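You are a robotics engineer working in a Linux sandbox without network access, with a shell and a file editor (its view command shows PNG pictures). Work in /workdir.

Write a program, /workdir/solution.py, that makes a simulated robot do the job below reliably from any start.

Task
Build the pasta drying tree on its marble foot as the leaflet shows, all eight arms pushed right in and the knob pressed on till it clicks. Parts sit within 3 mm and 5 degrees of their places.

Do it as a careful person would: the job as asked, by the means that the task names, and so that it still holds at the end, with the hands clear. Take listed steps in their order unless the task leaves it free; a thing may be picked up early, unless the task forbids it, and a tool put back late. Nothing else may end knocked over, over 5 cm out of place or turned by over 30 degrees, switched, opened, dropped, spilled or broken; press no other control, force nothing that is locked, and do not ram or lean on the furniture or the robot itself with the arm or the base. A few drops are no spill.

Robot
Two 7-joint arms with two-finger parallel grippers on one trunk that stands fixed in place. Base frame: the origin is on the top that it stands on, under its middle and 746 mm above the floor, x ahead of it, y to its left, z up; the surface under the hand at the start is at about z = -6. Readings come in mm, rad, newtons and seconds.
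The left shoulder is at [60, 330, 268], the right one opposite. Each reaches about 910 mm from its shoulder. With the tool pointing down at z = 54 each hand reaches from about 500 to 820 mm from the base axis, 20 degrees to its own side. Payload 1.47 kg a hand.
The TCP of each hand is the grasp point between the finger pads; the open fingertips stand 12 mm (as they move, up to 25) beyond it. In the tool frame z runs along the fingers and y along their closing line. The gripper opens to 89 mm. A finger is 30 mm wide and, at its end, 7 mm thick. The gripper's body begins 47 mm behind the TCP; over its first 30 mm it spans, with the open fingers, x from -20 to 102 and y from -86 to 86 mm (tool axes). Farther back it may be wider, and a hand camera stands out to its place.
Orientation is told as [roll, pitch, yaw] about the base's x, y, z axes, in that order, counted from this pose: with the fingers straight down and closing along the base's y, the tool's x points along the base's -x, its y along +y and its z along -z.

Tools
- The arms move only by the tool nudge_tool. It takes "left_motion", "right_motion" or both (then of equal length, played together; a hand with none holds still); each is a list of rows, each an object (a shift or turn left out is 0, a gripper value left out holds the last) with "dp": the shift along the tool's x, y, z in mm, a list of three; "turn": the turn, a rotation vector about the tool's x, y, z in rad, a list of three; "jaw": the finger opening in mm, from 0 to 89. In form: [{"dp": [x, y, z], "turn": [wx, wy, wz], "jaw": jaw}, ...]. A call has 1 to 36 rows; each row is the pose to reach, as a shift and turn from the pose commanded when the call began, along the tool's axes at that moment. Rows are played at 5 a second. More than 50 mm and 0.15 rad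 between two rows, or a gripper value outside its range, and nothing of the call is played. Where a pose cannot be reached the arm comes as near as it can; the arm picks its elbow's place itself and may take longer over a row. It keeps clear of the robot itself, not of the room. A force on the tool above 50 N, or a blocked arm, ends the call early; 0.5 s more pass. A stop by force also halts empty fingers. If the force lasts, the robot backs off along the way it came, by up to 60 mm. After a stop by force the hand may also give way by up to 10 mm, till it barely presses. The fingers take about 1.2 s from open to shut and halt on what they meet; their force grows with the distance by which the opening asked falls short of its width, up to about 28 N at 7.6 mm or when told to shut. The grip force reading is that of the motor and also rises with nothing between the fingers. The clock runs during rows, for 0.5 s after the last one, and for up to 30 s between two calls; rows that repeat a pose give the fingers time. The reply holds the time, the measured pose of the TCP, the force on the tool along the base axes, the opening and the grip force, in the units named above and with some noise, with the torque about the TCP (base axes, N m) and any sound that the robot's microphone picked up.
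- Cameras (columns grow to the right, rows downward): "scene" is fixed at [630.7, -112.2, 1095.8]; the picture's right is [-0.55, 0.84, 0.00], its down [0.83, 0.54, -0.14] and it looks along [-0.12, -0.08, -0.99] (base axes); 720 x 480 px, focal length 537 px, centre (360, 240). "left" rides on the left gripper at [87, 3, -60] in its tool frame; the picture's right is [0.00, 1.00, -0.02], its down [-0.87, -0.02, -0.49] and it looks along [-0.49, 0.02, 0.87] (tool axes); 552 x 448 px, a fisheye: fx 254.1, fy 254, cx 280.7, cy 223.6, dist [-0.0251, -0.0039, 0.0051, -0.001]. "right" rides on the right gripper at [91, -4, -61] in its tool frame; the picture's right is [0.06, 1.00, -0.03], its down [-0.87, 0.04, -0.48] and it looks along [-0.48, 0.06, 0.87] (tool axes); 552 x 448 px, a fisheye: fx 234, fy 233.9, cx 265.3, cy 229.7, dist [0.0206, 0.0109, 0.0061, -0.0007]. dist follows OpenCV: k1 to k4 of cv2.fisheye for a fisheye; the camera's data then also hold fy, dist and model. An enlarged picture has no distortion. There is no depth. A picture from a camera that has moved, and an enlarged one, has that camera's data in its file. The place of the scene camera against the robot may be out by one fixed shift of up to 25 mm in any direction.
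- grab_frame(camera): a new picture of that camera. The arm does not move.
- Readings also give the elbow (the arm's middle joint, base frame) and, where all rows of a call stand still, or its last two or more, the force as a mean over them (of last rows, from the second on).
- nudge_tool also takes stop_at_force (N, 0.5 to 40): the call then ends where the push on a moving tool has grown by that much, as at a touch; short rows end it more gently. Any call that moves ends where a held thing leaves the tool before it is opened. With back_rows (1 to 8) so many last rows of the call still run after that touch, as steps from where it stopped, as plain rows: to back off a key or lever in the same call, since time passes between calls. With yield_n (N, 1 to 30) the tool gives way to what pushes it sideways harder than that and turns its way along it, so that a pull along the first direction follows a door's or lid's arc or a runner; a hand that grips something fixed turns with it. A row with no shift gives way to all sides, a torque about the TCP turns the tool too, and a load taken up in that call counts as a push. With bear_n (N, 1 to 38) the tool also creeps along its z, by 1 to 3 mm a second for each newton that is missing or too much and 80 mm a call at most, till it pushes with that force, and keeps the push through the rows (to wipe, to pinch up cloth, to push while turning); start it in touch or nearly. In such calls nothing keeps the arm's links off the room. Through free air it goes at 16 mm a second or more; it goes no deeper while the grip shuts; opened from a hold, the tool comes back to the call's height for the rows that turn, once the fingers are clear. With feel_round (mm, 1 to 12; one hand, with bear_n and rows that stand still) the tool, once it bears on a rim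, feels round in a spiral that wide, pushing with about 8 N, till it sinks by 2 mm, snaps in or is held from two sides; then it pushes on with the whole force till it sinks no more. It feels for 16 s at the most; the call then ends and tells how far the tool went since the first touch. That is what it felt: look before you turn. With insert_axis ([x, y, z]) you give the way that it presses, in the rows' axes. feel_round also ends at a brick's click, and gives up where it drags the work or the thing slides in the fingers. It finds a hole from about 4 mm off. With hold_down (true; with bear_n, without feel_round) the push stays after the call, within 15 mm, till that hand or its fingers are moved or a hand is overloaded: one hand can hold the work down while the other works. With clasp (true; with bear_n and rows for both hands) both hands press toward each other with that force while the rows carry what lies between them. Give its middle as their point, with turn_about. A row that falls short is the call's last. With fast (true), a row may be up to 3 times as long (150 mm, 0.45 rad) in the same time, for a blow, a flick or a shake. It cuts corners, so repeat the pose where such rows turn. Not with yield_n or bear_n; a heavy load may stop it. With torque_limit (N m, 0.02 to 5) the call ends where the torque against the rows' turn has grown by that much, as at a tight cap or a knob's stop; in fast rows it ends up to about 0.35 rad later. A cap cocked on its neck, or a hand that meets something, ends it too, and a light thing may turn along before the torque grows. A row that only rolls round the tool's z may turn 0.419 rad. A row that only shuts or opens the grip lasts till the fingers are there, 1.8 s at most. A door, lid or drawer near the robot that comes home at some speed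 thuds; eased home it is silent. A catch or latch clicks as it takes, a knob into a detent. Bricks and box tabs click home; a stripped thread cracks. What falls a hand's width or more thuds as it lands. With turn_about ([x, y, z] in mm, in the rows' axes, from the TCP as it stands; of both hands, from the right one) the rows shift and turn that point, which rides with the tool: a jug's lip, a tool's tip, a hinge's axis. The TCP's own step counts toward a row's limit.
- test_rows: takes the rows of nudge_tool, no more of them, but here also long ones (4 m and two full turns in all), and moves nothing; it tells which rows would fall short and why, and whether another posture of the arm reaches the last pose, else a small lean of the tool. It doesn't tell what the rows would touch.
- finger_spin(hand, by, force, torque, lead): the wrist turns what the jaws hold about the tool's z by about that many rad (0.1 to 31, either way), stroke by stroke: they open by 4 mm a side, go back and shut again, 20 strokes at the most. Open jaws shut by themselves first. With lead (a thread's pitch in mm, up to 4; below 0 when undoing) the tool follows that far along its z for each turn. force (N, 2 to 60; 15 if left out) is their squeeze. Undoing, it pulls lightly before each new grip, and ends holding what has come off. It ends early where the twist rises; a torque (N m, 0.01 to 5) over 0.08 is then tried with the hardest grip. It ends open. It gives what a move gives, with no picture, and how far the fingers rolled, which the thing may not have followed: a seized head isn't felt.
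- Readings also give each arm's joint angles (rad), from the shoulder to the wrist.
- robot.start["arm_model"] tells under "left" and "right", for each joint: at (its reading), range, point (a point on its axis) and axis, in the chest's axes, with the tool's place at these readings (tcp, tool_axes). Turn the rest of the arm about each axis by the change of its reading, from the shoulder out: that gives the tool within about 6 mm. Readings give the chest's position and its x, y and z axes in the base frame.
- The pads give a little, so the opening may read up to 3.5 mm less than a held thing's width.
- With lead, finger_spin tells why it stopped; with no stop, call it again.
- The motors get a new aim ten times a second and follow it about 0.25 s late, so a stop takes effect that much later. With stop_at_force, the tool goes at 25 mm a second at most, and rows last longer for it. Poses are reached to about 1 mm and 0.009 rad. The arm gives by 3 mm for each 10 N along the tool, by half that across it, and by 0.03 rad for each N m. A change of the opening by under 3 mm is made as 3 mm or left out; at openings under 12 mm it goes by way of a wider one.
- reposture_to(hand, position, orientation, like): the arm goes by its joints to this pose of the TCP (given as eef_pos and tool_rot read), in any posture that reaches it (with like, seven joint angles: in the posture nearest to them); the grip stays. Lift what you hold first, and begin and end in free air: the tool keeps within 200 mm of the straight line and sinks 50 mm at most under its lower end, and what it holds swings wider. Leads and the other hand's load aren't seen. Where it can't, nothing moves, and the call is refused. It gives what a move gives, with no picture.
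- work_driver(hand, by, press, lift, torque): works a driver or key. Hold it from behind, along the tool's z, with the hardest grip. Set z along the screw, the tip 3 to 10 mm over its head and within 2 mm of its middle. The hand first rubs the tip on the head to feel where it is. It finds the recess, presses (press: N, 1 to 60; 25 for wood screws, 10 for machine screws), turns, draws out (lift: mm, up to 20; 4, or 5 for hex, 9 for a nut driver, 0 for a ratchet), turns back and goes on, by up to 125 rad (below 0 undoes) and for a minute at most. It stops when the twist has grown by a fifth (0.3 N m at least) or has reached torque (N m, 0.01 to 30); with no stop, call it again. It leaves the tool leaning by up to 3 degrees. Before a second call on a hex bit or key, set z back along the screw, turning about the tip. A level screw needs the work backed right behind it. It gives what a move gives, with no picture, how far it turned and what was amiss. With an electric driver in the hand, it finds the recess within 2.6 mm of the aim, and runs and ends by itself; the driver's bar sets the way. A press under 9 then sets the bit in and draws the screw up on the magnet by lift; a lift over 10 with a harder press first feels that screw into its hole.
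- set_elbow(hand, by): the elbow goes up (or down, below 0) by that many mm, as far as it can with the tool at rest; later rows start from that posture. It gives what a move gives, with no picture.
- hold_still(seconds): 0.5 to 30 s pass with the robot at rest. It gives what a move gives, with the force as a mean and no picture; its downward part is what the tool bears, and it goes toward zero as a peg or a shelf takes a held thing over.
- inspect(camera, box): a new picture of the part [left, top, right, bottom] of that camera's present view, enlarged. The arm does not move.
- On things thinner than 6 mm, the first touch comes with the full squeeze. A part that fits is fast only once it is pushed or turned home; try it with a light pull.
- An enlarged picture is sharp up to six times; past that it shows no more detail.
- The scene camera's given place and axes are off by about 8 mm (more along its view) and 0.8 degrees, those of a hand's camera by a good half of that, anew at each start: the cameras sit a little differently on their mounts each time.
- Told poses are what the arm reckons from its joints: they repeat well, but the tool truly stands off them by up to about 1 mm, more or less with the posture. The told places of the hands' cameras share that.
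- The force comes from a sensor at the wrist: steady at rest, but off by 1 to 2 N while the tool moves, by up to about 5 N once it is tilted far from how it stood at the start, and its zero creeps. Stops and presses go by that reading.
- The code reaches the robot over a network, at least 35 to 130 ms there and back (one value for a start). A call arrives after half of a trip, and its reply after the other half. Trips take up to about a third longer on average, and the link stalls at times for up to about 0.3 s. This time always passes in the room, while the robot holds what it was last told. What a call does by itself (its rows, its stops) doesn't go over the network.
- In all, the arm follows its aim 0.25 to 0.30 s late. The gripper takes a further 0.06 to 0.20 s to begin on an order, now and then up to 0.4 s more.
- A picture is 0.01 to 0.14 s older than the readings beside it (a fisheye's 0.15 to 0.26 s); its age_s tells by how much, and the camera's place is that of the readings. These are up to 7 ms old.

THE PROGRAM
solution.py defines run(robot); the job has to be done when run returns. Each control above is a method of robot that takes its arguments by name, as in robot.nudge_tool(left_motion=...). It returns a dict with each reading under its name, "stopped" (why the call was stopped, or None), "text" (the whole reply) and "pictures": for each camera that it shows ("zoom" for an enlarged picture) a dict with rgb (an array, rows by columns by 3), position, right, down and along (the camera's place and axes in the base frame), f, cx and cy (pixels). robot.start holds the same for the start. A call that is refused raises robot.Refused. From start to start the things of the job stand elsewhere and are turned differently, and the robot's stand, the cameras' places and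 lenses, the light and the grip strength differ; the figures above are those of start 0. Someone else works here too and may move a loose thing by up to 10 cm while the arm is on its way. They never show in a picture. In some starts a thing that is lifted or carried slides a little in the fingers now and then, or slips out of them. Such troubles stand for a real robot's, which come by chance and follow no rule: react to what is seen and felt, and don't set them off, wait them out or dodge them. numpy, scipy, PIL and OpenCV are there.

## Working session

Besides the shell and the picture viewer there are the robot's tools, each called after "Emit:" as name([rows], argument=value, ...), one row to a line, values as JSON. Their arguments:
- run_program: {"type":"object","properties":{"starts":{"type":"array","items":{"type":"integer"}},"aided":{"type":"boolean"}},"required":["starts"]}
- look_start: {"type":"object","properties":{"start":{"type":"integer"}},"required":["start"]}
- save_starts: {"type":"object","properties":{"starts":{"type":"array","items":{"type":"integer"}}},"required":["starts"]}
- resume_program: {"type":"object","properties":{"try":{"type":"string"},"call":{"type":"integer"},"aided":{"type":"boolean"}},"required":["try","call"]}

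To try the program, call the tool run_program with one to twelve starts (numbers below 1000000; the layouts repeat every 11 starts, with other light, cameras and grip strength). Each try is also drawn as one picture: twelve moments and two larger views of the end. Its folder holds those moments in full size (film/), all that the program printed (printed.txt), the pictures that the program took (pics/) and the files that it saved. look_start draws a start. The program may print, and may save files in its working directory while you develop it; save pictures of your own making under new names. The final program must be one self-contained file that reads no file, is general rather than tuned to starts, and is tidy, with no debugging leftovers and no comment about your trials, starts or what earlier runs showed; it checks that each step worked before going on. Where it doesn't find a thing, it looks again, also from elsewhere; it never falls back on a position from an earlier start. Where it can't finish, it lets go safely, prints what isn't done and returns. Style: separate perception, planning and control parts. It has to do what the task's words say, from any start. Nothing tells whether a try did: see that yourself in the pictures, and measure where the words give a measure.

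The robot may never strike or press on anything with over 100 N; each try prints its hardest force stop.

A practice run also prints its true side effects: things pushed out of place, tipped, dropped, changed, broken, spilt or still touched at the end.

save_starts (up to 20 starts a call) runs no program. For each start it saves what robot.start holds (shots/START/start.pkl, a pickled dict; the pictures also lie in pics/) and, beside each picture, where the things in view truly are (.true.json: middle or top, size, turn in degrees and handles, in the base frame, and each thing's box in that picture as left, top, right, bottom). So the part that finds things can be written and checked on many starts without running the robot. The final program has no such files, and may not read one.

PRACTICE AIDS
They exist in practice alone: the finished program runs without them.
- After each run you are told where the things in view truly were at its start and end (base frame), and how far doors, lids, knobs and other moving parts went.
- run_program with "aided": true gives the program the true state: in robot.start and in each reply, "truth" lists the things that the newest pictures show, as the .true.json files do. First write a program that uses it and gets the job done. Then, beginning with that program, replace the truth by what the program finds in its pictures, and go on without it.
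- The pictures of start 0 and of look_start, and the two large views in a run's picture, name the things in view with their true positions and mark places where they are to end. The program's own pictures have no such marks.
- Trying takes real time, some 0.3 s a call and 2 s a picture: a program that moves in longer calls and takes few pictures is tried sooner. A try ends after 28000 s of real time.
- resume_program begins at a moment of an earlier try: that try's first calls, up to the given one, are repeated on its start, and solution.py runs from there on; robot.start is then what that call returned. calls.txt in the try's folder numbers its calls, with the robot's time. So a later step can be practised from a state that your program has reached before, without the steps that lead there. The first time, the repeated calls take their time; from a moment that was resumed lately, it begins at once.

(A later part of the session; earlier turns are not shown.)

Emit:
run_program(starts=[44,45,46,47,48,49,50,51,52,53,54,56])

```text
start 44: the program ran to its end; ended at 1434 s after 822 calls; force stops 0; side effects: none; picture: runs/051_start44/film.png
truly, at the start (base frame, mm): marble foot middle [251.0, -212.0, 6.0], turned 47.0 degrees; square post middle [446.0, -97.0, 6.0], turned -110.0 degrees; round head middle [377.0, -333.0, 31.0], turned 96.0 degrees; dowel arm middle [644.0, -260.0, 11.0], turned -110.0 degrees; dowel arm middle [606.0, -247.0, 11.0], turned -110.0 degrees; dowel arm middle [568.0, -233.0, 11.0], turned -110.0 degrees; dowel arm middle [541.0, -230.0, 11.0], turned -110.0 degrees; dowel arm middle [304.0, -15.0, 11.0], turned -125.0 degrees; dowel arm middle [271.0, 8.0, 11.0], turned -125.0 degrees; dowel arm middle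 [238.0, 31.0, 11.0], turned -125.0 degrees; dowel arm middle [205.0, 55.0, 11.0], turned -125.0 degrees; green knob middle [125.0, -48.0, 8.0], turned -172.0 degrees; leaflet middle [333.0, -643.0, 129.0], turned 135.0 degrees; dowel rest middle [255.0, 20.0, 2.0], turned 145.0 degrees; dowel rest middle [587.0, -240.0, 2.0], turned 160.0 degrees
truly, at the end (base frame, mm): marble foot middle [357.0, -177.0, 6.0], turned -111.0 degrees; square post middle [357.0, -177.0, 86.0], turned 68.0 degrees; round head middle [357.0, -178.0, 190.0], turned -21.0 degrees; dowel arm middle [319.0, -92.0, 195.0], turned 114.0 degrees; dowel arm middle [270.0, -143.0, 195.0], turned 158.0 degrees; dowel arm middle [271.0, -214.0, 195.0], turned 23.0 degrees; dowel arm middle [442.0, -141.0, 195.0], turned -157.0 degrees; dowel arm middle [323.0, -264.0, 194.0], turned 69.0 degrees; dowel arm middle [443.0, -212.0, 194.0], turned -22.0 degrees; dowel arm middle [391.0, -91.0, 194.0], turned -111.0 degrees; dowel arm middle [394.0, -263.0, 194.0], turned -67.0 degrees; green knob middle [357.0, -178.0, 230.0], turned -51.0 degrees; leaflet middle [333.0, -643.0, 129.0], turned 135.0 degrees; dowel rest middle [585.0, -240.0, 2.0], turned 159.0 degrees
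Setback: the left hand was held up (stopped in row 6 (left hand): the held thing left the tool; the commanded pose is now the measured one).

start 45: the program ran to its end; ended at 2619 s after 1138 calls; force stops 0; side effects: none; picture: runs/051_start45/film.png
truly, at the start (base frame, mm): marble foot middle [394.0, -92.0, 4.0], turned -12.0 degrees; square post middle [498.0, 45.0, 4.0], turned 29.0 degrees; round head middle [555.0, -356.0, 28.0], turned 164.0 degrees; dowel arm middle [758.0, -275.0, 5.0], turned -145.0 degrees; dowel arm middle [736.0, -242.0, 8.0], turned -145.0 degrees; dowel arm middle [713.0, -209.0, 8.0], turned -145.0 degrees; dowel arm middle [690.0, -176.0, 5.0], turned -145.0 degrees; dowel arm middle [237.0, 22.0, 8.0], turned -127.0 degrees; dowel arm middle [198.0, 47.0, 8.0], turned -120.0 degrees; dowel arm middle [163.0, 67.0, 8.0], turned -120.0 degrees; dowel arm middle [127.0, 87.0, 8.0], turned -120.0 degrees; green knob middle [289.0, -32.0, 5.0], turned 138.0 degrees; leaflet middle [449.0, -616.0, 123.0], turned 140.0 degrees
truly, at the end (base frame, mm): marble foot middle [391.0, -94.0, 4.0], turned -62.0 degrees; square post middle [391.0, -94.0, 83.0], turned -154.0 degrees; round head middle [391.0, -94.0, 188.0], turned -152.0 degrees; dowel arm middle [419.0, -5.0, 192.0], turned 72.0 degrees; dowel arm middle [302.0, -66.0, 193.0], turned 162.0 degrees; dowel arm middle [347.0, -11.0, 191.0], turned 118.0 degrees; dowel arm middle [362.0, -183.0, 193.0], turned -108.0 degrees; dowel arm middle [473.0, -51.0, 191.0], turned 28.0 degrees; dowel arm middle [307.0, -137.0, 191.0], turned 27.0 degrees; dowel arm middle [433.0, -177.0, 191.0], turned 117.0 degrees; dowel arm middle [480.0,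 -123.0, 194.0], turned 162.0 degrees; green knob middle [391.0, -94.0, 228.0], turned 52.0 degrees; leaflet middle [449.0, -616.0, 123.0], turned 140.0 degrees
Setback: the rest came up with the dowel.
Setback: the rest came up with the dowel.
Setback: the rest came up with the dowel.
Setback: the rest came up with the dowel.
Setback: the fingers shut to 13.9 mm, which is not the dowel.
Setback: the fingers met something above the dowel.

start 46: the program ran to its end; ended at 1040 s after 632 calls; force stops 0; side effects: none; picture: runs/051_start46/film.png
truly, at the start (base frame, mm): marble foot middle [366.0, -98.0, 6.0], turned 26.0 degrees; square post middle [376.0, 114.0, 6.0], turned 41.0 degrees; round head middle [484.0, -317.0, 30.0], turned 143.0 degrees; dowel arm middle [678.0, -294.0, 10.0], turned -135.0 degrees; dowel arm middle [664.0, -272.0, 10.0], turned -135.0 degrees; dowel arm middle [623.0, -239.0, 10.0], turned -135.0 degrees; dowel arm middle [595.0, -211.0, 10.0], turned -135.0 degrees; dowel arm middle [224.0, 126.0, 10.0], turned -139.0 degrees; dowel arm middle [198.0, 156.0, 10.0], turned -139.0 degrees; dowel arm middle [172.0, 186.0, 10.0], turned -139.0 degrees; dowel arm middle [138.0, 232.0, 6.0], turned -145.0 degrees; green knob middle [182.0, -158.0, 8.0], turned 26.0 degrees; dowel rest middle [636.0, -253.0, 2.0], turned 135.0 degrees; leaflet middle [335.0, -579.0, 124.0], turned 128.0 degrees; dowel rest middle [185.0, 171.0, 2.0], turned 131.0 degrees
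truly, at the end (base frame, mm): marble foot middle [365.0, -100.0, 6.0], turned 174.0 degrees; square post middle [365.0, -100.0, 84.0], turned -8.0 degrees; round head middle [365.0, -100.0, 185.0], turned -10.0 degrees; dowel arm middle [419.0, -173.0, 191.0], turned -53.0 degrees; dowel arm middle [438.0, -46.0, 190.0], turned 37.0 degrees; dowel arm middle [454.0, -117.0, 191.0], turned 168.0 degrees; dowel arm middle [378.0, -10.0, 190.0], turned -98.0 degrees; dowel arm middle [352.0, -189.0, 189.0], turned 82.0 degrees; dowel arm middle [276.0, -86.0, 189.0], turned -8.0 degrees; dowel arm middle [292.0, -153.0, 191.0], turned 37.0 degrees; dowel arm middle [107.0, 276.0, -1.0], turned -144.0 degrees; green knob middle [182.0, -158.0, 8.0], turned 26.0 degrees; leaflet middle [335.0, -579.0, 124.0], turned 128.0 degrees; dowel rest middle [636.0, -253.0, 2.0], turned 135.0 degrees
Setback: the rest came up with the dowel.
Setback: the dowel is not where it was.
Setback: no dowel can be brought to a hole.
Setback: no dowel can be brought to a hole.
Setback: no dowel can be brought to a hole.
Setback: no dowel can be brought to a hole.
Setback: no dowel can be brought to a hole.
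Setback: no dowel can be brought to a hole.
Setback: no dowel can be brought to a hole.
Setback: no dowel can be brought to a hole.
Setback: no dowel can be brought to a hole.
Setback: no dowel can be brought to a hole.
Setback: no dowel can be brought to a hole.
Setback: no dowel can be brought to a hole.
Setback: no dowel can be brought to a hole.
Setback: no dowel can be brought to a hole.
Setback: no dowel can be brought to a hole.
Setback: no dowel can be brought to a hole.
Setback: no dowel can be brought to a hole.
Setback: no dowel can be brought to a hole.
Setback: no dowel can be brought to a hole.
Setback: no dowel can be brought to a hole.
Setback: no dowel can be brought to a hole.
Setback: no dowel can be brought to a hole.
Not done: arm 8, setting the arms straight, the knob, pressing the knob on, squaring the head

start 47: the program ran to its end; ended at 1376 s after 796 calls; force stops 0; side effects: none; picture: runs/051_start47/film.png
truly, at the start (base frame, mm): marble foot middle [165.0, 62.0, 4.0], turned 83.0 degrees; square post middle [379.0, 41.0, 4.0], turned -169.0 degrees; round head middle [48.0, -147.0, 31.0], turned 154.0 degrees; dowel arm middle [274.0, -226.0, 9.0], turned -165.0 degrees; dowel arm middle [258.0, -185.0, 9.0], turned -165.0 degrees; dowel arm middle [247.0, -143.0, 9.0], turned -165.0 degrees; dowel arm middle [235.0, -101.0, 9.0], turned -165.0 degrees; dowel arm middle [295.0, 334.0, 9.0], turned -148.0 degrees; dowel arm middle [273.0, 372.0, 9.0], turned -148.0 degrees; dowel arm middle [250.0, 409.0, 9.0], turned -148.0 degrees; dowel arm middle [227.0, 446.0, 9.0], turned -148.0 degrees; dowel rest middle [252.0, -164.0, 0.0], turned 105.0 degrees; dowel rest middle [261.0, 390.0, 0.0], turned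 122.0 degrees
truly, at the end (base frame, mm): marble foot middle [246.0, 69.0, 4.0], turned -94.0 degrees; square post middle [246.0, 69.0, 90.0], turned -6.0 degrees; round head middle [246.0, 69.0, 203.0], turned -95.0 degrees; dowel arm middle [346.0, 60.0, 207.0], turned 175.0 degrees; dowel arm middle [145.0, 78.0, 207.0], turned -5.0 degrees; dowel arm middle [237.0, -32.0, 207.0], turned 85.0 degrees; dowel arm middle [254.0, 169.0, 206.0], turned -95.0 degrees; dowel arm middle [168.0, 4.0, 208.0], turned 40.0 degrees; dowel arm middle [310.0, -9.0, 208.0], turned 130.0 degrees; dowel arm middle [181.0, 146.0, 208.0], turned -50.0 degrees; dowel arm middle [323.0, 134.0, 208.0], turned -140.0 degrees; green knob middle [246.0, 69.0, 246.0], turned 30.0 degrees; dowel rest middle [261.0, 390.0, 0.0], turned 122.0 degrees
Setback: the fingers met something above the knob.

start 48: the program ran to its end; ended at 207 s after 132 calls; force stops 0; side effects: none; picture: runs/051_start48/film.png
truly, at the start (base frame, mm): marble foot middle [171.0, 89.0, 9.0], turned -89.0 degrees; square post middle [335.0, 194.0, 9.0], turned 178.0 degrees; round head middle [32.0, -130.0, 36.0], turned 96.0 degrees; dowel arm middle [236.0, -218.0, 14.0], turned -169.0 degrees; dowel arm middle [228.0, -174.0, 14.0], turned -169.0 degrees; dowel arm middle [219.0, -130.0, 14.0], turned -169.0 degrees; dowel arm middle [211.0, -87.0, 14.0], turned -169.0 degrees; dowel arm middle [223.0, 359.0, 14.0], turned -167.0 degrees; dowel arm middle [213.0, 403.0, 14.0], turned -167.0 degrees; dowel arm middle [203.0, 446.0, 14.0], turned -167.0 degrees; dowel arm middle [188.0, 511.0, 9.0], turned -173.0 degrees; dowel rest middle [208.0, 424.0, 5.0], turned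 103.0 degrees
truly, at the end (base frame, mm): marble foot middle [252.0, 66.0, 9.0], turned -105.0 degrees; square post middle [252.0, 66.0, 97.0], turned 75.0 degrees; round head middle [86.0, -212.0, 36.0], turned 95.0 degrees; dowel arm middle [236.0, -218.0, 14.0], turned -169.0 degrees; dowel arm middle [228.0, -174.0, 14.0], turned -169.0 degrees; dowel arm middle [219.0, -130.0, 14.0], turned -169.0 degrees; dowel arm middle [211.0, -87.0, 14.0], turned -169.0 degrees; dowel arm middle [223.0, 359.0, 14.0], turned -167.0 degrees; dowel arm middle [213.0, 403.0, 14.0], turned -167.0 degrees; dowel arm middle [203.0, 446.0, 14.0], turned -167.0 degrees; dowel arm middle [188.0, 511.0, 9.0], turned -173.0 degrees; green knob middle [-4.0, 190.0, 11.0], turned 62.0 degrees; dowel rest middle [208.0, 424.0, 5.0], turned 103.0 degrees
Setback: the fingers shut to 0.0 mm, which is not the head.
Setback: the head is not where it was.
Setback: no hand can take the head.
Setback: no hand can take the head.
Setback: no hand can take the head.
Setback: no hand can take the head.
Setback: no hand can take the head.
Setback: no hand can take the head.
Setback: no hand can take the head.
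Setback: no hand can take the head.
Setback: no hand can take the head.
Setback: no hand can take the head.
Setback: no hand can take the head.
Setback: no hand can take the head.
Setback: no hand can take the head.
Setback: no hand can take the head.
Setback: no hand can take the head.
Setback: no hand can take the head.
Setback: no hand can take the head.
Setback: no hand can take the head.
Setback: no hand can take the head.
Setback: no hand can take the head.
Setback: no hand can take the head.
Setback: no hand can take the head.
Not done: the head, laying the knob ready, arm 1, arm 2, arm 3, arm 4, arm 5, arm 6, arm 7, arm 8, setting the arms straight, the knob, pressing the knob on, squaring the head

start 49: the program ran to its end; ended at 1335 s after 751 calls; force stops 0; side effects: none; picture: runs/051_start49/film.png
truly, at the start (base frame, mm): marble foot middle [325.0, -178.0, 7.0], turned -81.0 degrees; square post middle [487.0, 33.0, 7.0], turned 134.0 degrees; round head middle [458.0, -310.0, 31.0], turned 140.0 degrees; dowel arm middle [638.0, -278.0, 11.0], turned -143.0 degrees; dowel arm middle [615.0, -247.0, 11.0], turned -143.0 degrees; dowel arm middle [591.0, -215.0, 11.0], turned -143.0 degrees; dowel arm middle [567.0, -184.0, 11.0], turned -143.0 degrees; dowel arm middle [290.0, 134.0, 11.0], turned -177.0 degrees; dowel arm middle [288.0, 173.0, 11.0], turned -177.0 degrees; dowel arm middle [286.0, 213.0, 11.0], turned -177.0 degrees; dowel arm middle [284.0, 252.0, 11.0], turned -177.0 degrees; green knob middle [177.0, -3.0, 8.0], turned -78.0 degrees; leaflet middle [309.0, -545.0, 119.0], turned 124.0 degrees; dowel rest middle [287.0, 193.0, 3.0], turned 93.0 degrees; dowel rest middle [603.0, -231.0, 3.0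], turned 127.0 degrees
truly, at the end (base frame, mm): marble foot middle [342.0, -154.0, 7.0], turned -34.0 degrees; square post middle [342.0, -154.0, 84.0], turned -125.0 degrees; round head middle [342.0, -154.0, 186.0], turned -124.0 degrees; dowel arm middle [252.0, -171.0, 191.0], turned -170.0 degrees; dowel arm middle [290.0, -230.0, 190.0], turned -125.0 degrees; dowel arm middle [417.0, -206.0, 189.0], turned -34.0 degrees; dowel arm middle [358.0, -244.0, 191.0], turned 100.0 degrees; dowel arm middle [267.0, -102.0, 190.0], turned -35.0 degrees; dowel arm middle [394.0, -79.0, 190.0], turned -125.0 degrees; dowel arm middle [432.0, -138.0, 190.0], turned -170.0 degrees; dowel arm middle [325.0, -65.0, 191.0], turned -80.0 degrees; green knob middle [342.0, -154.0, 226.0], turned -126.0 degrees; leaflet middle [309.0, -545.0, 119.0], turned 124.0 degrees; dowel rest middle [603.0, -231.0, 3.0], turned 127.0 degrees; dowel rest middle [287.0, 193.0, 3.0], turned 93.0 degrees

start 50: the program ran to its end; ended at 1295 s after 742 calls; force stops 0; side effects: none; picture: runs/051_start50/film.png
truly, at the start (base frame, mm): marble foot middle [417.0, -119.0, 5.0], turned 138.0 degrees; square post middle [525.0, 19.0, 5.0], turned 55.0 degrees; round head middle [462.0, -355.0, 31.0], turned 33.0 degrees; dowel arm middle [683.0, -231.0, 9.0], turned -118.0 degrees; dowel arm middle [646.0, -211.0, 9.0], turned -118.0 degrees; dowel arm middle [608.0, -191.0, 9.0], turned -118.0 degrees; dowel arm middle [571.0, -171.0, 9.0], turned -118.0 degrees; dowel arm middle [274.0, 6.0, 9.0], turned -167.0 degrees; dowel arm middle [265.0, 47.0, 9.0], turned -167.0 degrees; dowel arm middle [255.0, 88.0, 9.0], turned -167.0 degrees; dowel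 arm middle [245.0, 130.0, 9.0], turned -167.0 degrees; green knob middle [172.0, -132.0, 6.0], turned 43.0 degrees; dowel rest middle [260.0, 68.0, 0.0], turned 103.0 degrees; leaflet middle [298.0, -510.0, 115.0], turned 138.0 degrees; dowel rest middle [627.0, -201.0, 0.0], turned 152.0 degrees
truly, at the end (base frame, mm): marble foot middle [402.0, -106.0, 5.0], turned -168.0 degrees; square post middle [402.0, -105.0, 89.0], turned -80.0 degrees; round head middle [402.0, -105.0, 199.0], turned 102.0 degrees; dowel arm middle [349.0, -188.0, 204.0], turned -123.0 degrees; dowel arm middle [485.0, -159.0, 204.0], turned 147.0 degrees; dowel arm middle [499.0, -85.0, 202.0], turned 12.0 degrees; dowel arm middle [382.0, -9.0, 203.0], turned -78.0 degrees; dowel arm middle [306.0, -126.0, 203.0], turned -168.0 degrees; dowel arm middle [422.0, -202.0, 204.0], turned 102.0 degrees; dowel arm middle [320.0, -52.0, 204.0], turned -33.0 degrees; dowel arm middle [456.0, -23.0, 203.0], turned -123.0 degrees; green knob middle [402.0, -105.0, 241.0], turned -18.0 degrees; leaflet middle [298.0, -510.0, 115.0], turned 138.0 degrees; dowel rest middle [627.0, -201.0, 0.0], turned 152.0 degrees

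start 51: the program ran to its end; ended at 1847 s after 923 calls; force stops 0; side effects: none; picture: runs/051_start51/film.png
truly, at the start (base frame, mm): marble foot middle [431.0, -69.0, 9.0], turned 162.0 degrees; square post middle [520.0, 50.0, 9.0], turned 47.0 degrees; round head middle [416.0, -339.0, 34.0], turned -69.0 degrees; dowel arm middle [681.0, -183.0, 13.0], turned -128.0 degrees; dowel arm middle [649.0, -158.0, 13.0], turned -128.0 degrees; dowel arm middle [618.0, -134.0, 13.0], turned -128.0 degrees; dowel arm middle [587.0, -109.0, 13.0], turned -128.0 degrees; dowel arm middle [225.0, 162.0, 11.0], turned -96.0 degrees; dowel arm middle [186.0, 167.0, 13.0], turned -96.0 degrees; dowel arm middle [146.0, 171.0, 13.0], turned -96.0 degrees; dowel arm middle [107.0, 175.0, 10.0], turned -96.0 degrees; green knob middle [203.0, -2.0, 11.0], turned 63.0 degrees; dowel rest middle [634.0, -146.0, 5.0], turned 142.0 degrees; leaflet middle [316.0, -494.0, 128.0], turned 138.0 degrees; dowel rest middle [165.0, 165.0, 5.0], turned 152.0 degrees
truly, at the end (base frame, mm): marble foot middle [432.0, -76.0, 9.0], turned 80.0 degrees; square post middle [432.0, -76.0, 88.0], turned 168.0 degrees; round head middle [432.0, -76.0, 191.0], turned -100.0 degrees; dowel arm middle [485.0, -151.0, 195.0], turned -55.0 degrees; dowel arm middle [357.0, -128.0, 196.0], turned 35.0 degrees; dowel arm middle [417.0, -166.0, 195.0], turned -100.0 degrees; dowel arm middle [342.0, -59.0, 194.0], turned -10.0 degrees; dowel arm middle [523.0, -91.0, 194.0], turned -10.0 degrees; dowel arm middle [449.0, 15.0, 195.0], turned 80.0 degrees; dowel arm middle [508.0, -23.0, 196.0], turned 35.0 degrees; dowel arm middle [380.0, 0.0, 196.0], turned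 125.0 degrees; green knob middle [432.0, -76.0, 231.0], turned 112.0 degrees; leaflet middle [316.0, -494.0, 128.0], turned 138.0 degrees
Setback: the right arm was stopped (stopped (right hand): the held thing left the tool; the commanded pose is now the measured one).
Setback: the fingers shut to 16.6 mm, which is not the dowel.

start 52: the program ran to its end; ended at 1477 s after 785 calls; force stops 0; side effects: none; picture: runs/051_start52/film.png
truly, at the start (base frame, mm): marble foot middle [158.0, 18.0, 5.0], turned 85.0 degrees; square post middle [325.0, 115.0, 5.0], turned 158.0 degrees; round head middle [85.0, -130.0, 31.0], turned -32.0 degrees; dowel arm middle [208.0, -333.0, 9.0], turned 144.0 degrees; dowel arm middle [233.0, -299.0, 9.0], turned 144.0 degrees; dowel arm middle [258.0, -265.0, 9.0], turned 144.0 degrees; dowel arm middle [283.0, -232.0, 9.0], turned 144.0 degrees; dowel arm middle [363.0, 278.0, 9.0], turned -162.0 degrees; dowel arm middle [350.0, 318.0, 9.0], turned -162.0 degrees; dowel arm middle [338.0, 358.0, 9.0], turned -162.0 degrees; dowel arm middle [325.0, 398.0, 9.0], turned -162.0 degrees; green knob middle [195.0, 220.0, 6.0], turned -131.0 degrees; dowel rest middle [245.0, -282.0, 1.0], turned 54.0 degrees; dowel rest middle [344.0, 338.0, 1.0], turned 108.0 degrees
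truly, at the end (base frame, mm): marble foot middle [244.0, 17.0, 5.0], turned 97.0 degrees; square post middle [244.0, 17.0, 88.0], turned -174.0 degrees; round head middle [244.0, 17.0, 196.0], turned -83.0 degrees; dowel arm middle [185.0, -60.0, 201.0], turned 52.0 degrees; dowel arm middle [321.0, -43.0, 200.0], turned 142.0 degrees; dowel arm middle [232.0, 113.0, 201.0], turned -83.0 degrees; dowel arm middle [340.0, 29.0, 200.0], turned 7.0 degrees; dowel arm middle [256.0, -79.0, 199.0], turned -84.0 degrees; dowel arm middle [148.0, 5.0, 202.0], turned 7.0 degrees; dowel arm middle [304.0, 93.0, 201.0], turned -128.0 degrees; dowel arm middle [168.0, 76.0, 203.0], turned -38.0 degrees; green knob middle [244.0, 17.0, 238.0], turned -8.0 degrees; dowel rest middle [344.0, 338.0, 1.0], turned 108.0 degrees; dowel rest middle [245.0, -282.0, 1.0], turned 54.0 degrees
Setback: the left arm has no free way.

start 53: the program ran to its end; ended at 1414 s after 812 calls; force stops 0; side effects: none; picture: runs/051_start53/film.png
truly, at the start (base frame, mm): marble foot middle [295.0, -41.0, 5.0], turned 132.0 degrees; square post middle [425.0, 112.0, 5.0], turned 41.0 degrees; round head middle [463.0, -261.0, 32.0], turned -115.0 degrees; dowel arm middle [701.0, -190.0, 10.0], turned -138.0 degrees; dowel arm middle [671.0, -158.0, 10.0], turned -138.0 degrees; dowel arm middle [642.0, -125.0, 10.0], turned -138.0 degrees; dowel arm middle [612.0, -92.0, 10.0], turned -138.0 degrees; dowel arm middle [235.0, 181.0, 10.0], turned -172.0 degrees; dowel arm middle [229.0, 224.0, 10.0], turned -172.0 degrees; dowel arm middle [222.0, 268.0, 10.0], turned -172.0 degrees; dowel arm middle [210.0, 336.0, 5.0], turned -163.0 degrees; green knob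 middle [112.0, 37.0, 7.0], turned 105.0 degrees; leaflet middle [342.0, -484.0, 125.0], turned 142.0 degrees; dowel rest middle [656.0, -141.0, 1.0], turned 132.0 degrees; dowel rest middle [225.0, 246.0, 1.0], turned 98.0 degrees
truly, at the end (base frame, mm): marble foot middle [292.0, -53.0, 5.0], turned 170.0 degrees; square post middle [292.0, -53.0, 92.0], turned -102.0 degrees; round head middle [292.0, -53.0, 206.0], turned -10.0 degrees; dowel arm middle [350.0, -136.0, 210.0], turned -55.0 degrees; dowel arm middle [208.0, -110.0, 212.0], turned -146.0 degrees; dowel arm middle [234.0, 31.0, 211.0], turned 124.0 degrees; dowel arm middle [274.0, -153.0, 210.0], turned -100.0 degrees; dowel arm middle [310.0, 48.0, 210.0], turned -100.0 degrees; dowel arm middle [392.0, -71.0, 210.0], turned 169.0 degrees; dowel arm middle [191.0, -34.0, 210.0], turned -10.0 degrees; dowel arm middle [376.0, 5.0, 212.0], turned -146.0 degrees; green knob middle [292.0, -53.0, 250.0], turned -23.0 degrees; leaflet middle [342.0, -484.0, 125.0], turned 142.0 degrees; dowel rest middle [225.0, 247.0, 1.0], turned 98.0 degrees
Setback: no hand can take the dowel.

start 54: the program ran to its end; ended at 3649 s after 1477 calls; force stops 1, the hardest at 50 N; side effects: none; picture: runs/051_start54/film.png
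truly, at the start (base frame, mm): marble foot middle [349.0, -126.0, 7.0], turned 162.0 degrees; square post middle [446.0, -14.0, 7.0], turned -92.0 degrees; round head middle [333.0, -391.0, 32.0], turned 139.0 degrees; dowel arm middle [601.0, -298.0, 11.0], turned -155.0 degrees; dowel arm middle [578.0, -265.0, 11.0], turned -155.0 degrees; dowel arm middle [561.0, -228.0, 11.0], turned -155.0 degrees; dowel arm middle [546.0, -183.0, 11.0], turned -163.0 degrees; dowel arm middle [229.0, 46.0, 11.0], turned -163.0 degrees; dowel arm middle [217.0, 85.0, 11.0], turned -163.0 degrees; dowel arm middle [214.0, 126.0, 11.0], turned -163.0 degrees; dowel arm middle [194.0, 162.0, 11.0], turned -163.0 degrees; green knob middle [114.0, -166.0, 8.0], turned -125.0 degrees; dowel rest middle [569.0, -246.0, 3.0], turned 115.0 degrees; leaflet middle [327.0, -605.0, 127.0], turned 142.0 degrees; dowel rest middle [211.0, 104.0, 3.0], turned 107.0 degrees
truly, at the end (base frame, mm): marble foot middle [349.0, -128.0, 7.0], turned -138.0 degrees; square post middle [349.0, -129.0, 87.0], turned -49.0 degrees; round head middle [349.0, -129.0, 191.0], turned -138.0 degrees; dowel arm middle [411.0, -199.0, 195.0], turned -49.0 degrees; dowel arm middle [343.0, -222.0, 195.0], turned 86.0 degrees; dowel arm middle [356.0, -35.0, 196.0], turned 86.0 degrees; dowel arm middle [287.0, -58.0, 194.0], turned 131.0 degrees; dowel arm middle [419.0, -67.0, 195.0], turned -139.0 degrees; dowel arm middle [279.0, -191.0, 195.0], turned 42.0 degrees; dowel arm middle [256.0, -123.0, 196.0], turned -3.0 degrees; dowel arm middle [442.0, -134.0, 197.0], turned 177.0 degrees; green knob middle [349.0, -129.0, 232.0], turned 31.0 degrees; leaflet middle [327.0, -605.0, 127.0], turned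 142.0 degrees; dowel rest middle [580.0, -235.0, 3.0], turned 120.0 degrees
Setback: the rest came up with the dowel.
Setback: the fingers met something above the dowel.
Setback: the rest came up with the dowel.
Setback: the rest came up with the dowel.
Setback: the fingers shut to 14.5 mm, which is not the dowel.
Setback: no grip on the dowel holds up to a close look.
Setback: the rest came up with the dowel.
Setback: no grip on the dowel holds up to a close look.
Setback: the fingers shut to 13.2 mm, which is not the dowel.
Setback: the fingers met something above the dowel.
Setback: no grip on the dowel holds up to a close look.
Setback: the rest came up with the dowel.
Setback: the fingers shut to 14.7 mm, which is not the dowel.
Setback: the fingers met something above the dowel.
Setback: the dowel slipped out of the fingers.
Setback: the rest came up with the dowel.
Setback: the left hand was held up (stopped in row 12 (left hand): the held thing left the tool; the commanded pose is now the measured one).
Setback: the dowel is slack in its hole the way it is held.
Setback: the fingers shut to 17.2 mm, which is not the dowel.
Setback: the fingers shut to 17.2 mm, which is not the dowel.

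start 56: the program ran to its end; ended at 2647 s after 1174 calls; force stops 0; side effects: none; picture: runs/051_start56/film.png
truly, at the start (base frame, mm): marble foot middle [394.0, -92.0, 4.0], turned -12.0 degrees; square post middle [498.0, 45.0, 4.0], turned 29.0 degrees; round head middle [555.0, -356.0, 28.0], turned 164.0 degrees; dowel arm middle [758.0, -275.0, 5.0], turned -145.0 degrees; dowel arm middle [736.0, -242.0, 8.0], turned -145.0 degrees; dowel arm middle [713.0, -209.0, 8.0], turned -145.0 degrees; dowel arm middle [690.0, -176.0, 5.0], turned -145.0 degrees; dowel arm middle [237.0, 22.0, 8.0], turned -127.0 degrees; dowel arm middle [198.0, 47.0, 8.0], turned -120.0 degrees; dowel arm middle [163.0, 67.0, 8.0], turned -120.0 degrees; dowel arm middle [127.0, 87.0, 8.0], turned -120.0 degrees; green knob middle [289.0, -32.0, 5.0], turned 138.0 degrees; dowel rest middle [180.0, 57.0, 0.0], turned 150.0 degrees; leaflet middle [449.0, -616.0, 123.0], turned 140.0 degrees
truly, at the end (base frame, mm): marble foot middle [392.0, -90.0, 4.0], turned -126.0 degrees; square post middle [392.0, -90.0, 83.0], turned 143.0 degrees; round head middle [392.0, -90.0, 188.0], turned 144.0 degrees; dowel arm middle [377.0, 2.0, 193.0], turned 99.0 degrees; dowel arm middle [484.0, -75.0, 192.0], turned 9.0 degrees; dowel arm middle [447.0, -14.0, 191.0], turned 54.0 degrees; dowel arm middle [407.0, -182.0, 194.0], turned -81.0 degrees; dowel arm middle [468.0, -145.0, 191.0], turned -36.0 degrees; dowel arm middle [316.0, -35.0, 191.0], turned -36.0 degrees; dowel arm middle [337.0, -166.0, 192.0], turned 54.0 degrees; dowel arm middle [300.0, -105.0, 193.0], turned 9.0 degrees; green knob middle [392.0, -90.0, 228.0], turned 40.0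 degrees; leaflet middle [449.0, -616.0, 123.0], turned 140.0 degrees
Setback: the right arm was stopped (stopped (right hand): the held thing left the tool; the commanded pose is now the measured one).
Setback: no grip on the dowel holds up to a close look.
Setback: the rest came up with the dowel.
Setback: the rest came up with the dowel.
Setback: the rest came up with the dowel.
Setback: the dowel is slack in its hole the way it is held.
Setback: the fingers shut to 13.5 mm, which is not the dowel.
Setback: the fingers met something above the dowel.
```

View /workdir/runs/051_start48/film.png

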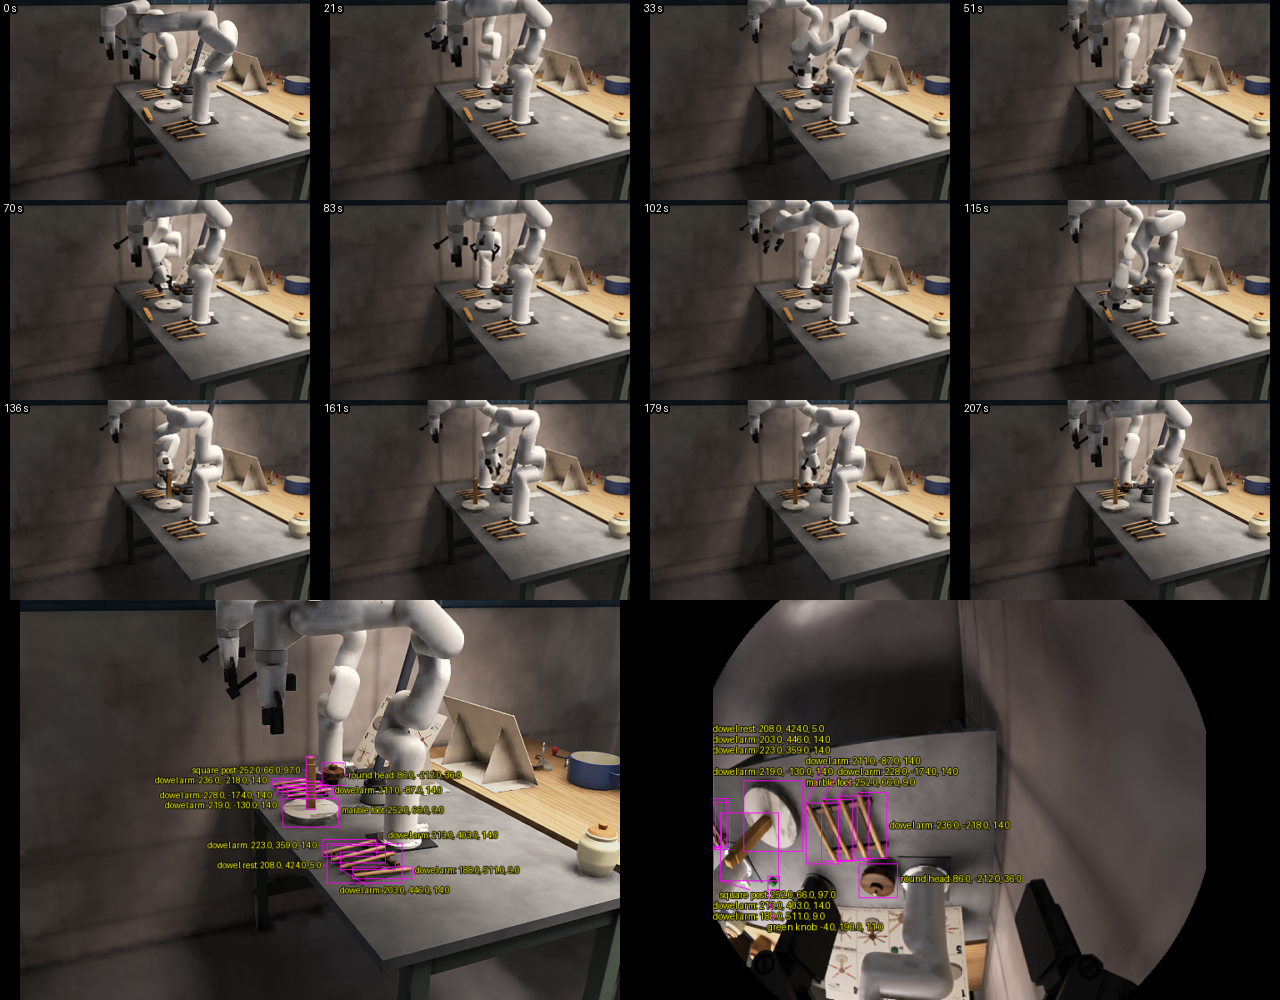

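View /workdir/runs/051_start46/film.png

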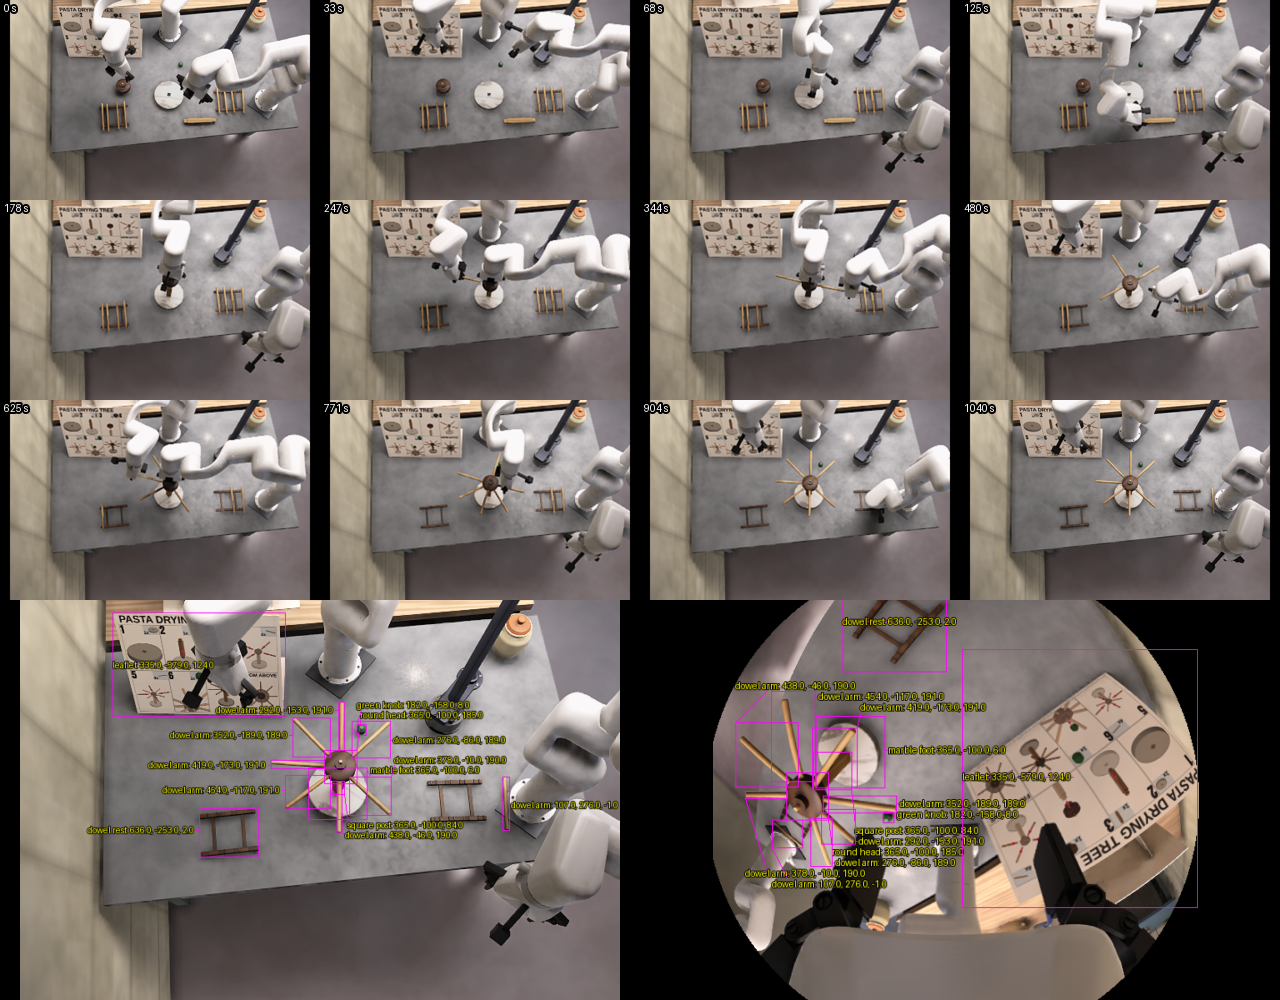

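```bash
cd /workdir && ls runs/051_start46 runs/051_start46/pics | tail -40; tail -42 runs/051_start46/calls.txt | cut -c1-220
```

```text
652_zoom.json
652_zoom.png
655_right.json
655_right.png
656_zoom.json
656_zoom.png
657_zoom.json
657_zoom.png
658_zoom.json
658_zoom.png
664_left.json
664_left.png
665_zoom.json
665_zoom.png
666_zoom.json
666_zoom.png
667_zoom.json
667_zoom.png
670_left.json
670_left.png
671_zoom.json
671_zoom.png
672_zoom.json
672_zoom.png
673_zoom.json
673_zoom.png
678_right.json
678_right.png
679_zoom.json
679_zoom.png
680_zoom.json
680_zoom.png
684_right.json
684_right.png
685_zoom.json
685_zoom.png
687_zoom.json
687_zoom.png
688_zoom.json
688_zoom.png
591 962.2 s nudge_tool
592 962.3 s grab_frame
593 962.9 s inspect
594 963.4 s inspect
595 964.0 s inspect
596 966.6 s reposture_to
597 967.8 s nudge_tool
598 967.9 s grab_frame
599 969.2 s inspect
600 969.7 s inspect
601 970.2 s inspect
602 972.1 s reposture_to
603 973.6 s reposture_to
604 975.7 s reposture_to
605 977.2 s reposture_to
606 979.8 s nudge_tool
607 979.8 s grab_frame
608 980.9 s inspect
609 981.5 s inspect
610 982.0 s inspect
611 984.5 s reposture_to
612 985.7 s nudge_tool
613 985.8 s grab_frame
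614 986.4 s inspect
615 986.9 s inspect
616 987.5 s inspect
617 990.3 s reposture_to
618 991.9 s reposture_to
619 993.5 s reposture_to
620 994.6 s nudge_tool
621 994.7 s grab_frame
622 996.1 s inspect
623 996.6 s inspect
624 999.4 s reposture_to
625 1001.6 s reposture_to
626 1003.6 s nudge_tool
627 1003.7 s grab_frame
628 1004.5 s inspect
629 1004.9 s inspect
630 1005.2 s inspect
631 1037.6 s reposture_to
632 1040.0 s reposture_to
```

```bash
cd /workdir && sed -n 560,595p runs/051_start46/calls.txt | tr '\n' ';'; echo; ls runs/051_start46/pics | grep png | tail -48 | head -30 | tr '\n' ' '; cat sheet.py; grep -n "def rest_stayed" -A22 src/b_perception.py
```

```text
560 879.2 s inspect;561 881.8 s reposture_to;562 884.0 s reposture_to;563 885.9 s reposture_to;564 888.2 s nudge_tool;565 889.8 s nudge_tool;566 889.9 s inspect;567 891.5 s nudge_tool;568 891.6 s inspect;569 894.3 s nudge_tool;570 894.4 s inspect;571 897.2 s nudge_tool;572 899.0 s nudge_tool;573 900.9 s nudge_tool;574 901.0 s inspect;575 903.8 s nudge_tool;576 905.2 s nudge_tool;577 906.4 s nudge_tool;578 908.8 s nudge_tool;579 940.1 s reposture_to;580 942.9 s reposture_to;581 944.7 s nudge_tool;582 946.3 s nudge_tool;583 946.3 s inspect;584 947.9 s nudge_tool;585 948.0 s inspect;586 951.3 s nudge_tool;587 954.2 s reposture_to;588 955.6 s reposture_to;589 958.0 s reposture_to;590 959.6 s reposture_to;591 962.2 s nudge_tool;592 962.3 s grab_frame;593 962.9 s inspect;594 963.4 s inspect;595 964.0 s inspect;
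493_zoom.png 495_zoom.png 504_zoom.png 508_zoom.png 509_zoom.png 511_zoom.png 539_zoom.png 546_zoom.png 552_zoom.png 554_zoom.png 556_zoom.png 560_zoom.png 562_zoom.png 572_zoom.png 577_zoom.png 578_zoom.png 580_zoom.png 609_zoom.png 615_zoom.png 621_zoom.png 623_zoom.png 625_zoom.png 629_zoom.png 639_zoom.png 641_zoom.png 649_right.png 650_zoom.png 651_zoom.png 652_zoom.png 655_right.png import sys,glob
from PIL import Image
def sheet(files,out,cols=2,w=None):
    ims=[Image.open(f).convert('RGB') if isinstance(f,str) else Image.fromarray(f) for f in files]
    if w: ims=[i.resize((w,int(i.size[1]*w/i.size[0])),Image.LANCZOS) for i in ims]
    W=max(i.size[0] for i in ims);H=max(i.size[1] for i in ims)
    rows=(len(ims)+cols-1)//cols
    s=Image.new('RGB',(W*cols,H*rows))
    for k,i in enumerate(ims): s.paste(i,((k%cols)*W,(k//cols)*H))
    s.save(out)
if __name__=='__main__':
    sheet(sys.argv[4:],sys.argv[1],int(sys.argv[2]),int(sys.argv[3]) or None)
434:    def rest_stayed(self, dowel, before, after):
435-        """Whether the wood beside a dowel looks the same after the dowel has been lifted."""
436-        cells = [(x, side * y, 0) for x in range(-80, 81, 2) for y in range(16, 70, 2) for side in (1, -1)]
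437-        points = apply(pose([*origin(dowel)[:2], self.world.table + 12], UP * bearing(axis(dowel))), cells)
438-        points = points[before.shows(points) & after.shows(points)]
439-        tints = [sample(cv2.GaussianBlur(tint(view, (1, 0, -1)), (0, 0), 7), view.project(points))
440-                 for view in (before, after)]
441-        return np.std(tints[0]) < 0.03 or np.corrcoef(tints)[0, 1] > 0.55
442-
443-    def calibrate(self, looks):
444-        """From looks at the foot, each a hand and its view: where the foot is, the kit's size and how the
445-        cameras sit on the hands. Gives how far each hand stands from where it reads, or None."""
446-        world, hands = self.world, list(self.mounts)
447-        fits = [(hand, Fit(Shape("foot", world), world.foot, [view], ANYWHERE)) for hand, view in looks]
448-        fits = [(hands.index(hand), fit.views[0].camera, fit.part) for hand, fit in fits if fit.mark > FAIR["foot"]]
449-
450-        def misses(guess):
451-            foot, growth = world.foot @ pose(guess[:3], UP * guess[3]), 1 + guess[4]
452-            errors = guess[5:].reshape(2, 3, 3)
453-            out = [errors.ravel()]
454-            for hand, camera, part in fits:
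455-                shift, turn, offset = errors[hand] * MOUNT_ERRORS
456-                seen = inverse(camera) @ part
```

```bash
cd /workdir && P=runs/051_start46/pics; python3 sheet.py pics/s.png 3 420 $P/621_zoom.png $P/623_zoom.png $P/625_zoom.png $P/629_zoom.png $P/639_zoom.png $P/641_zoom.png
```

```text
(no output)
```

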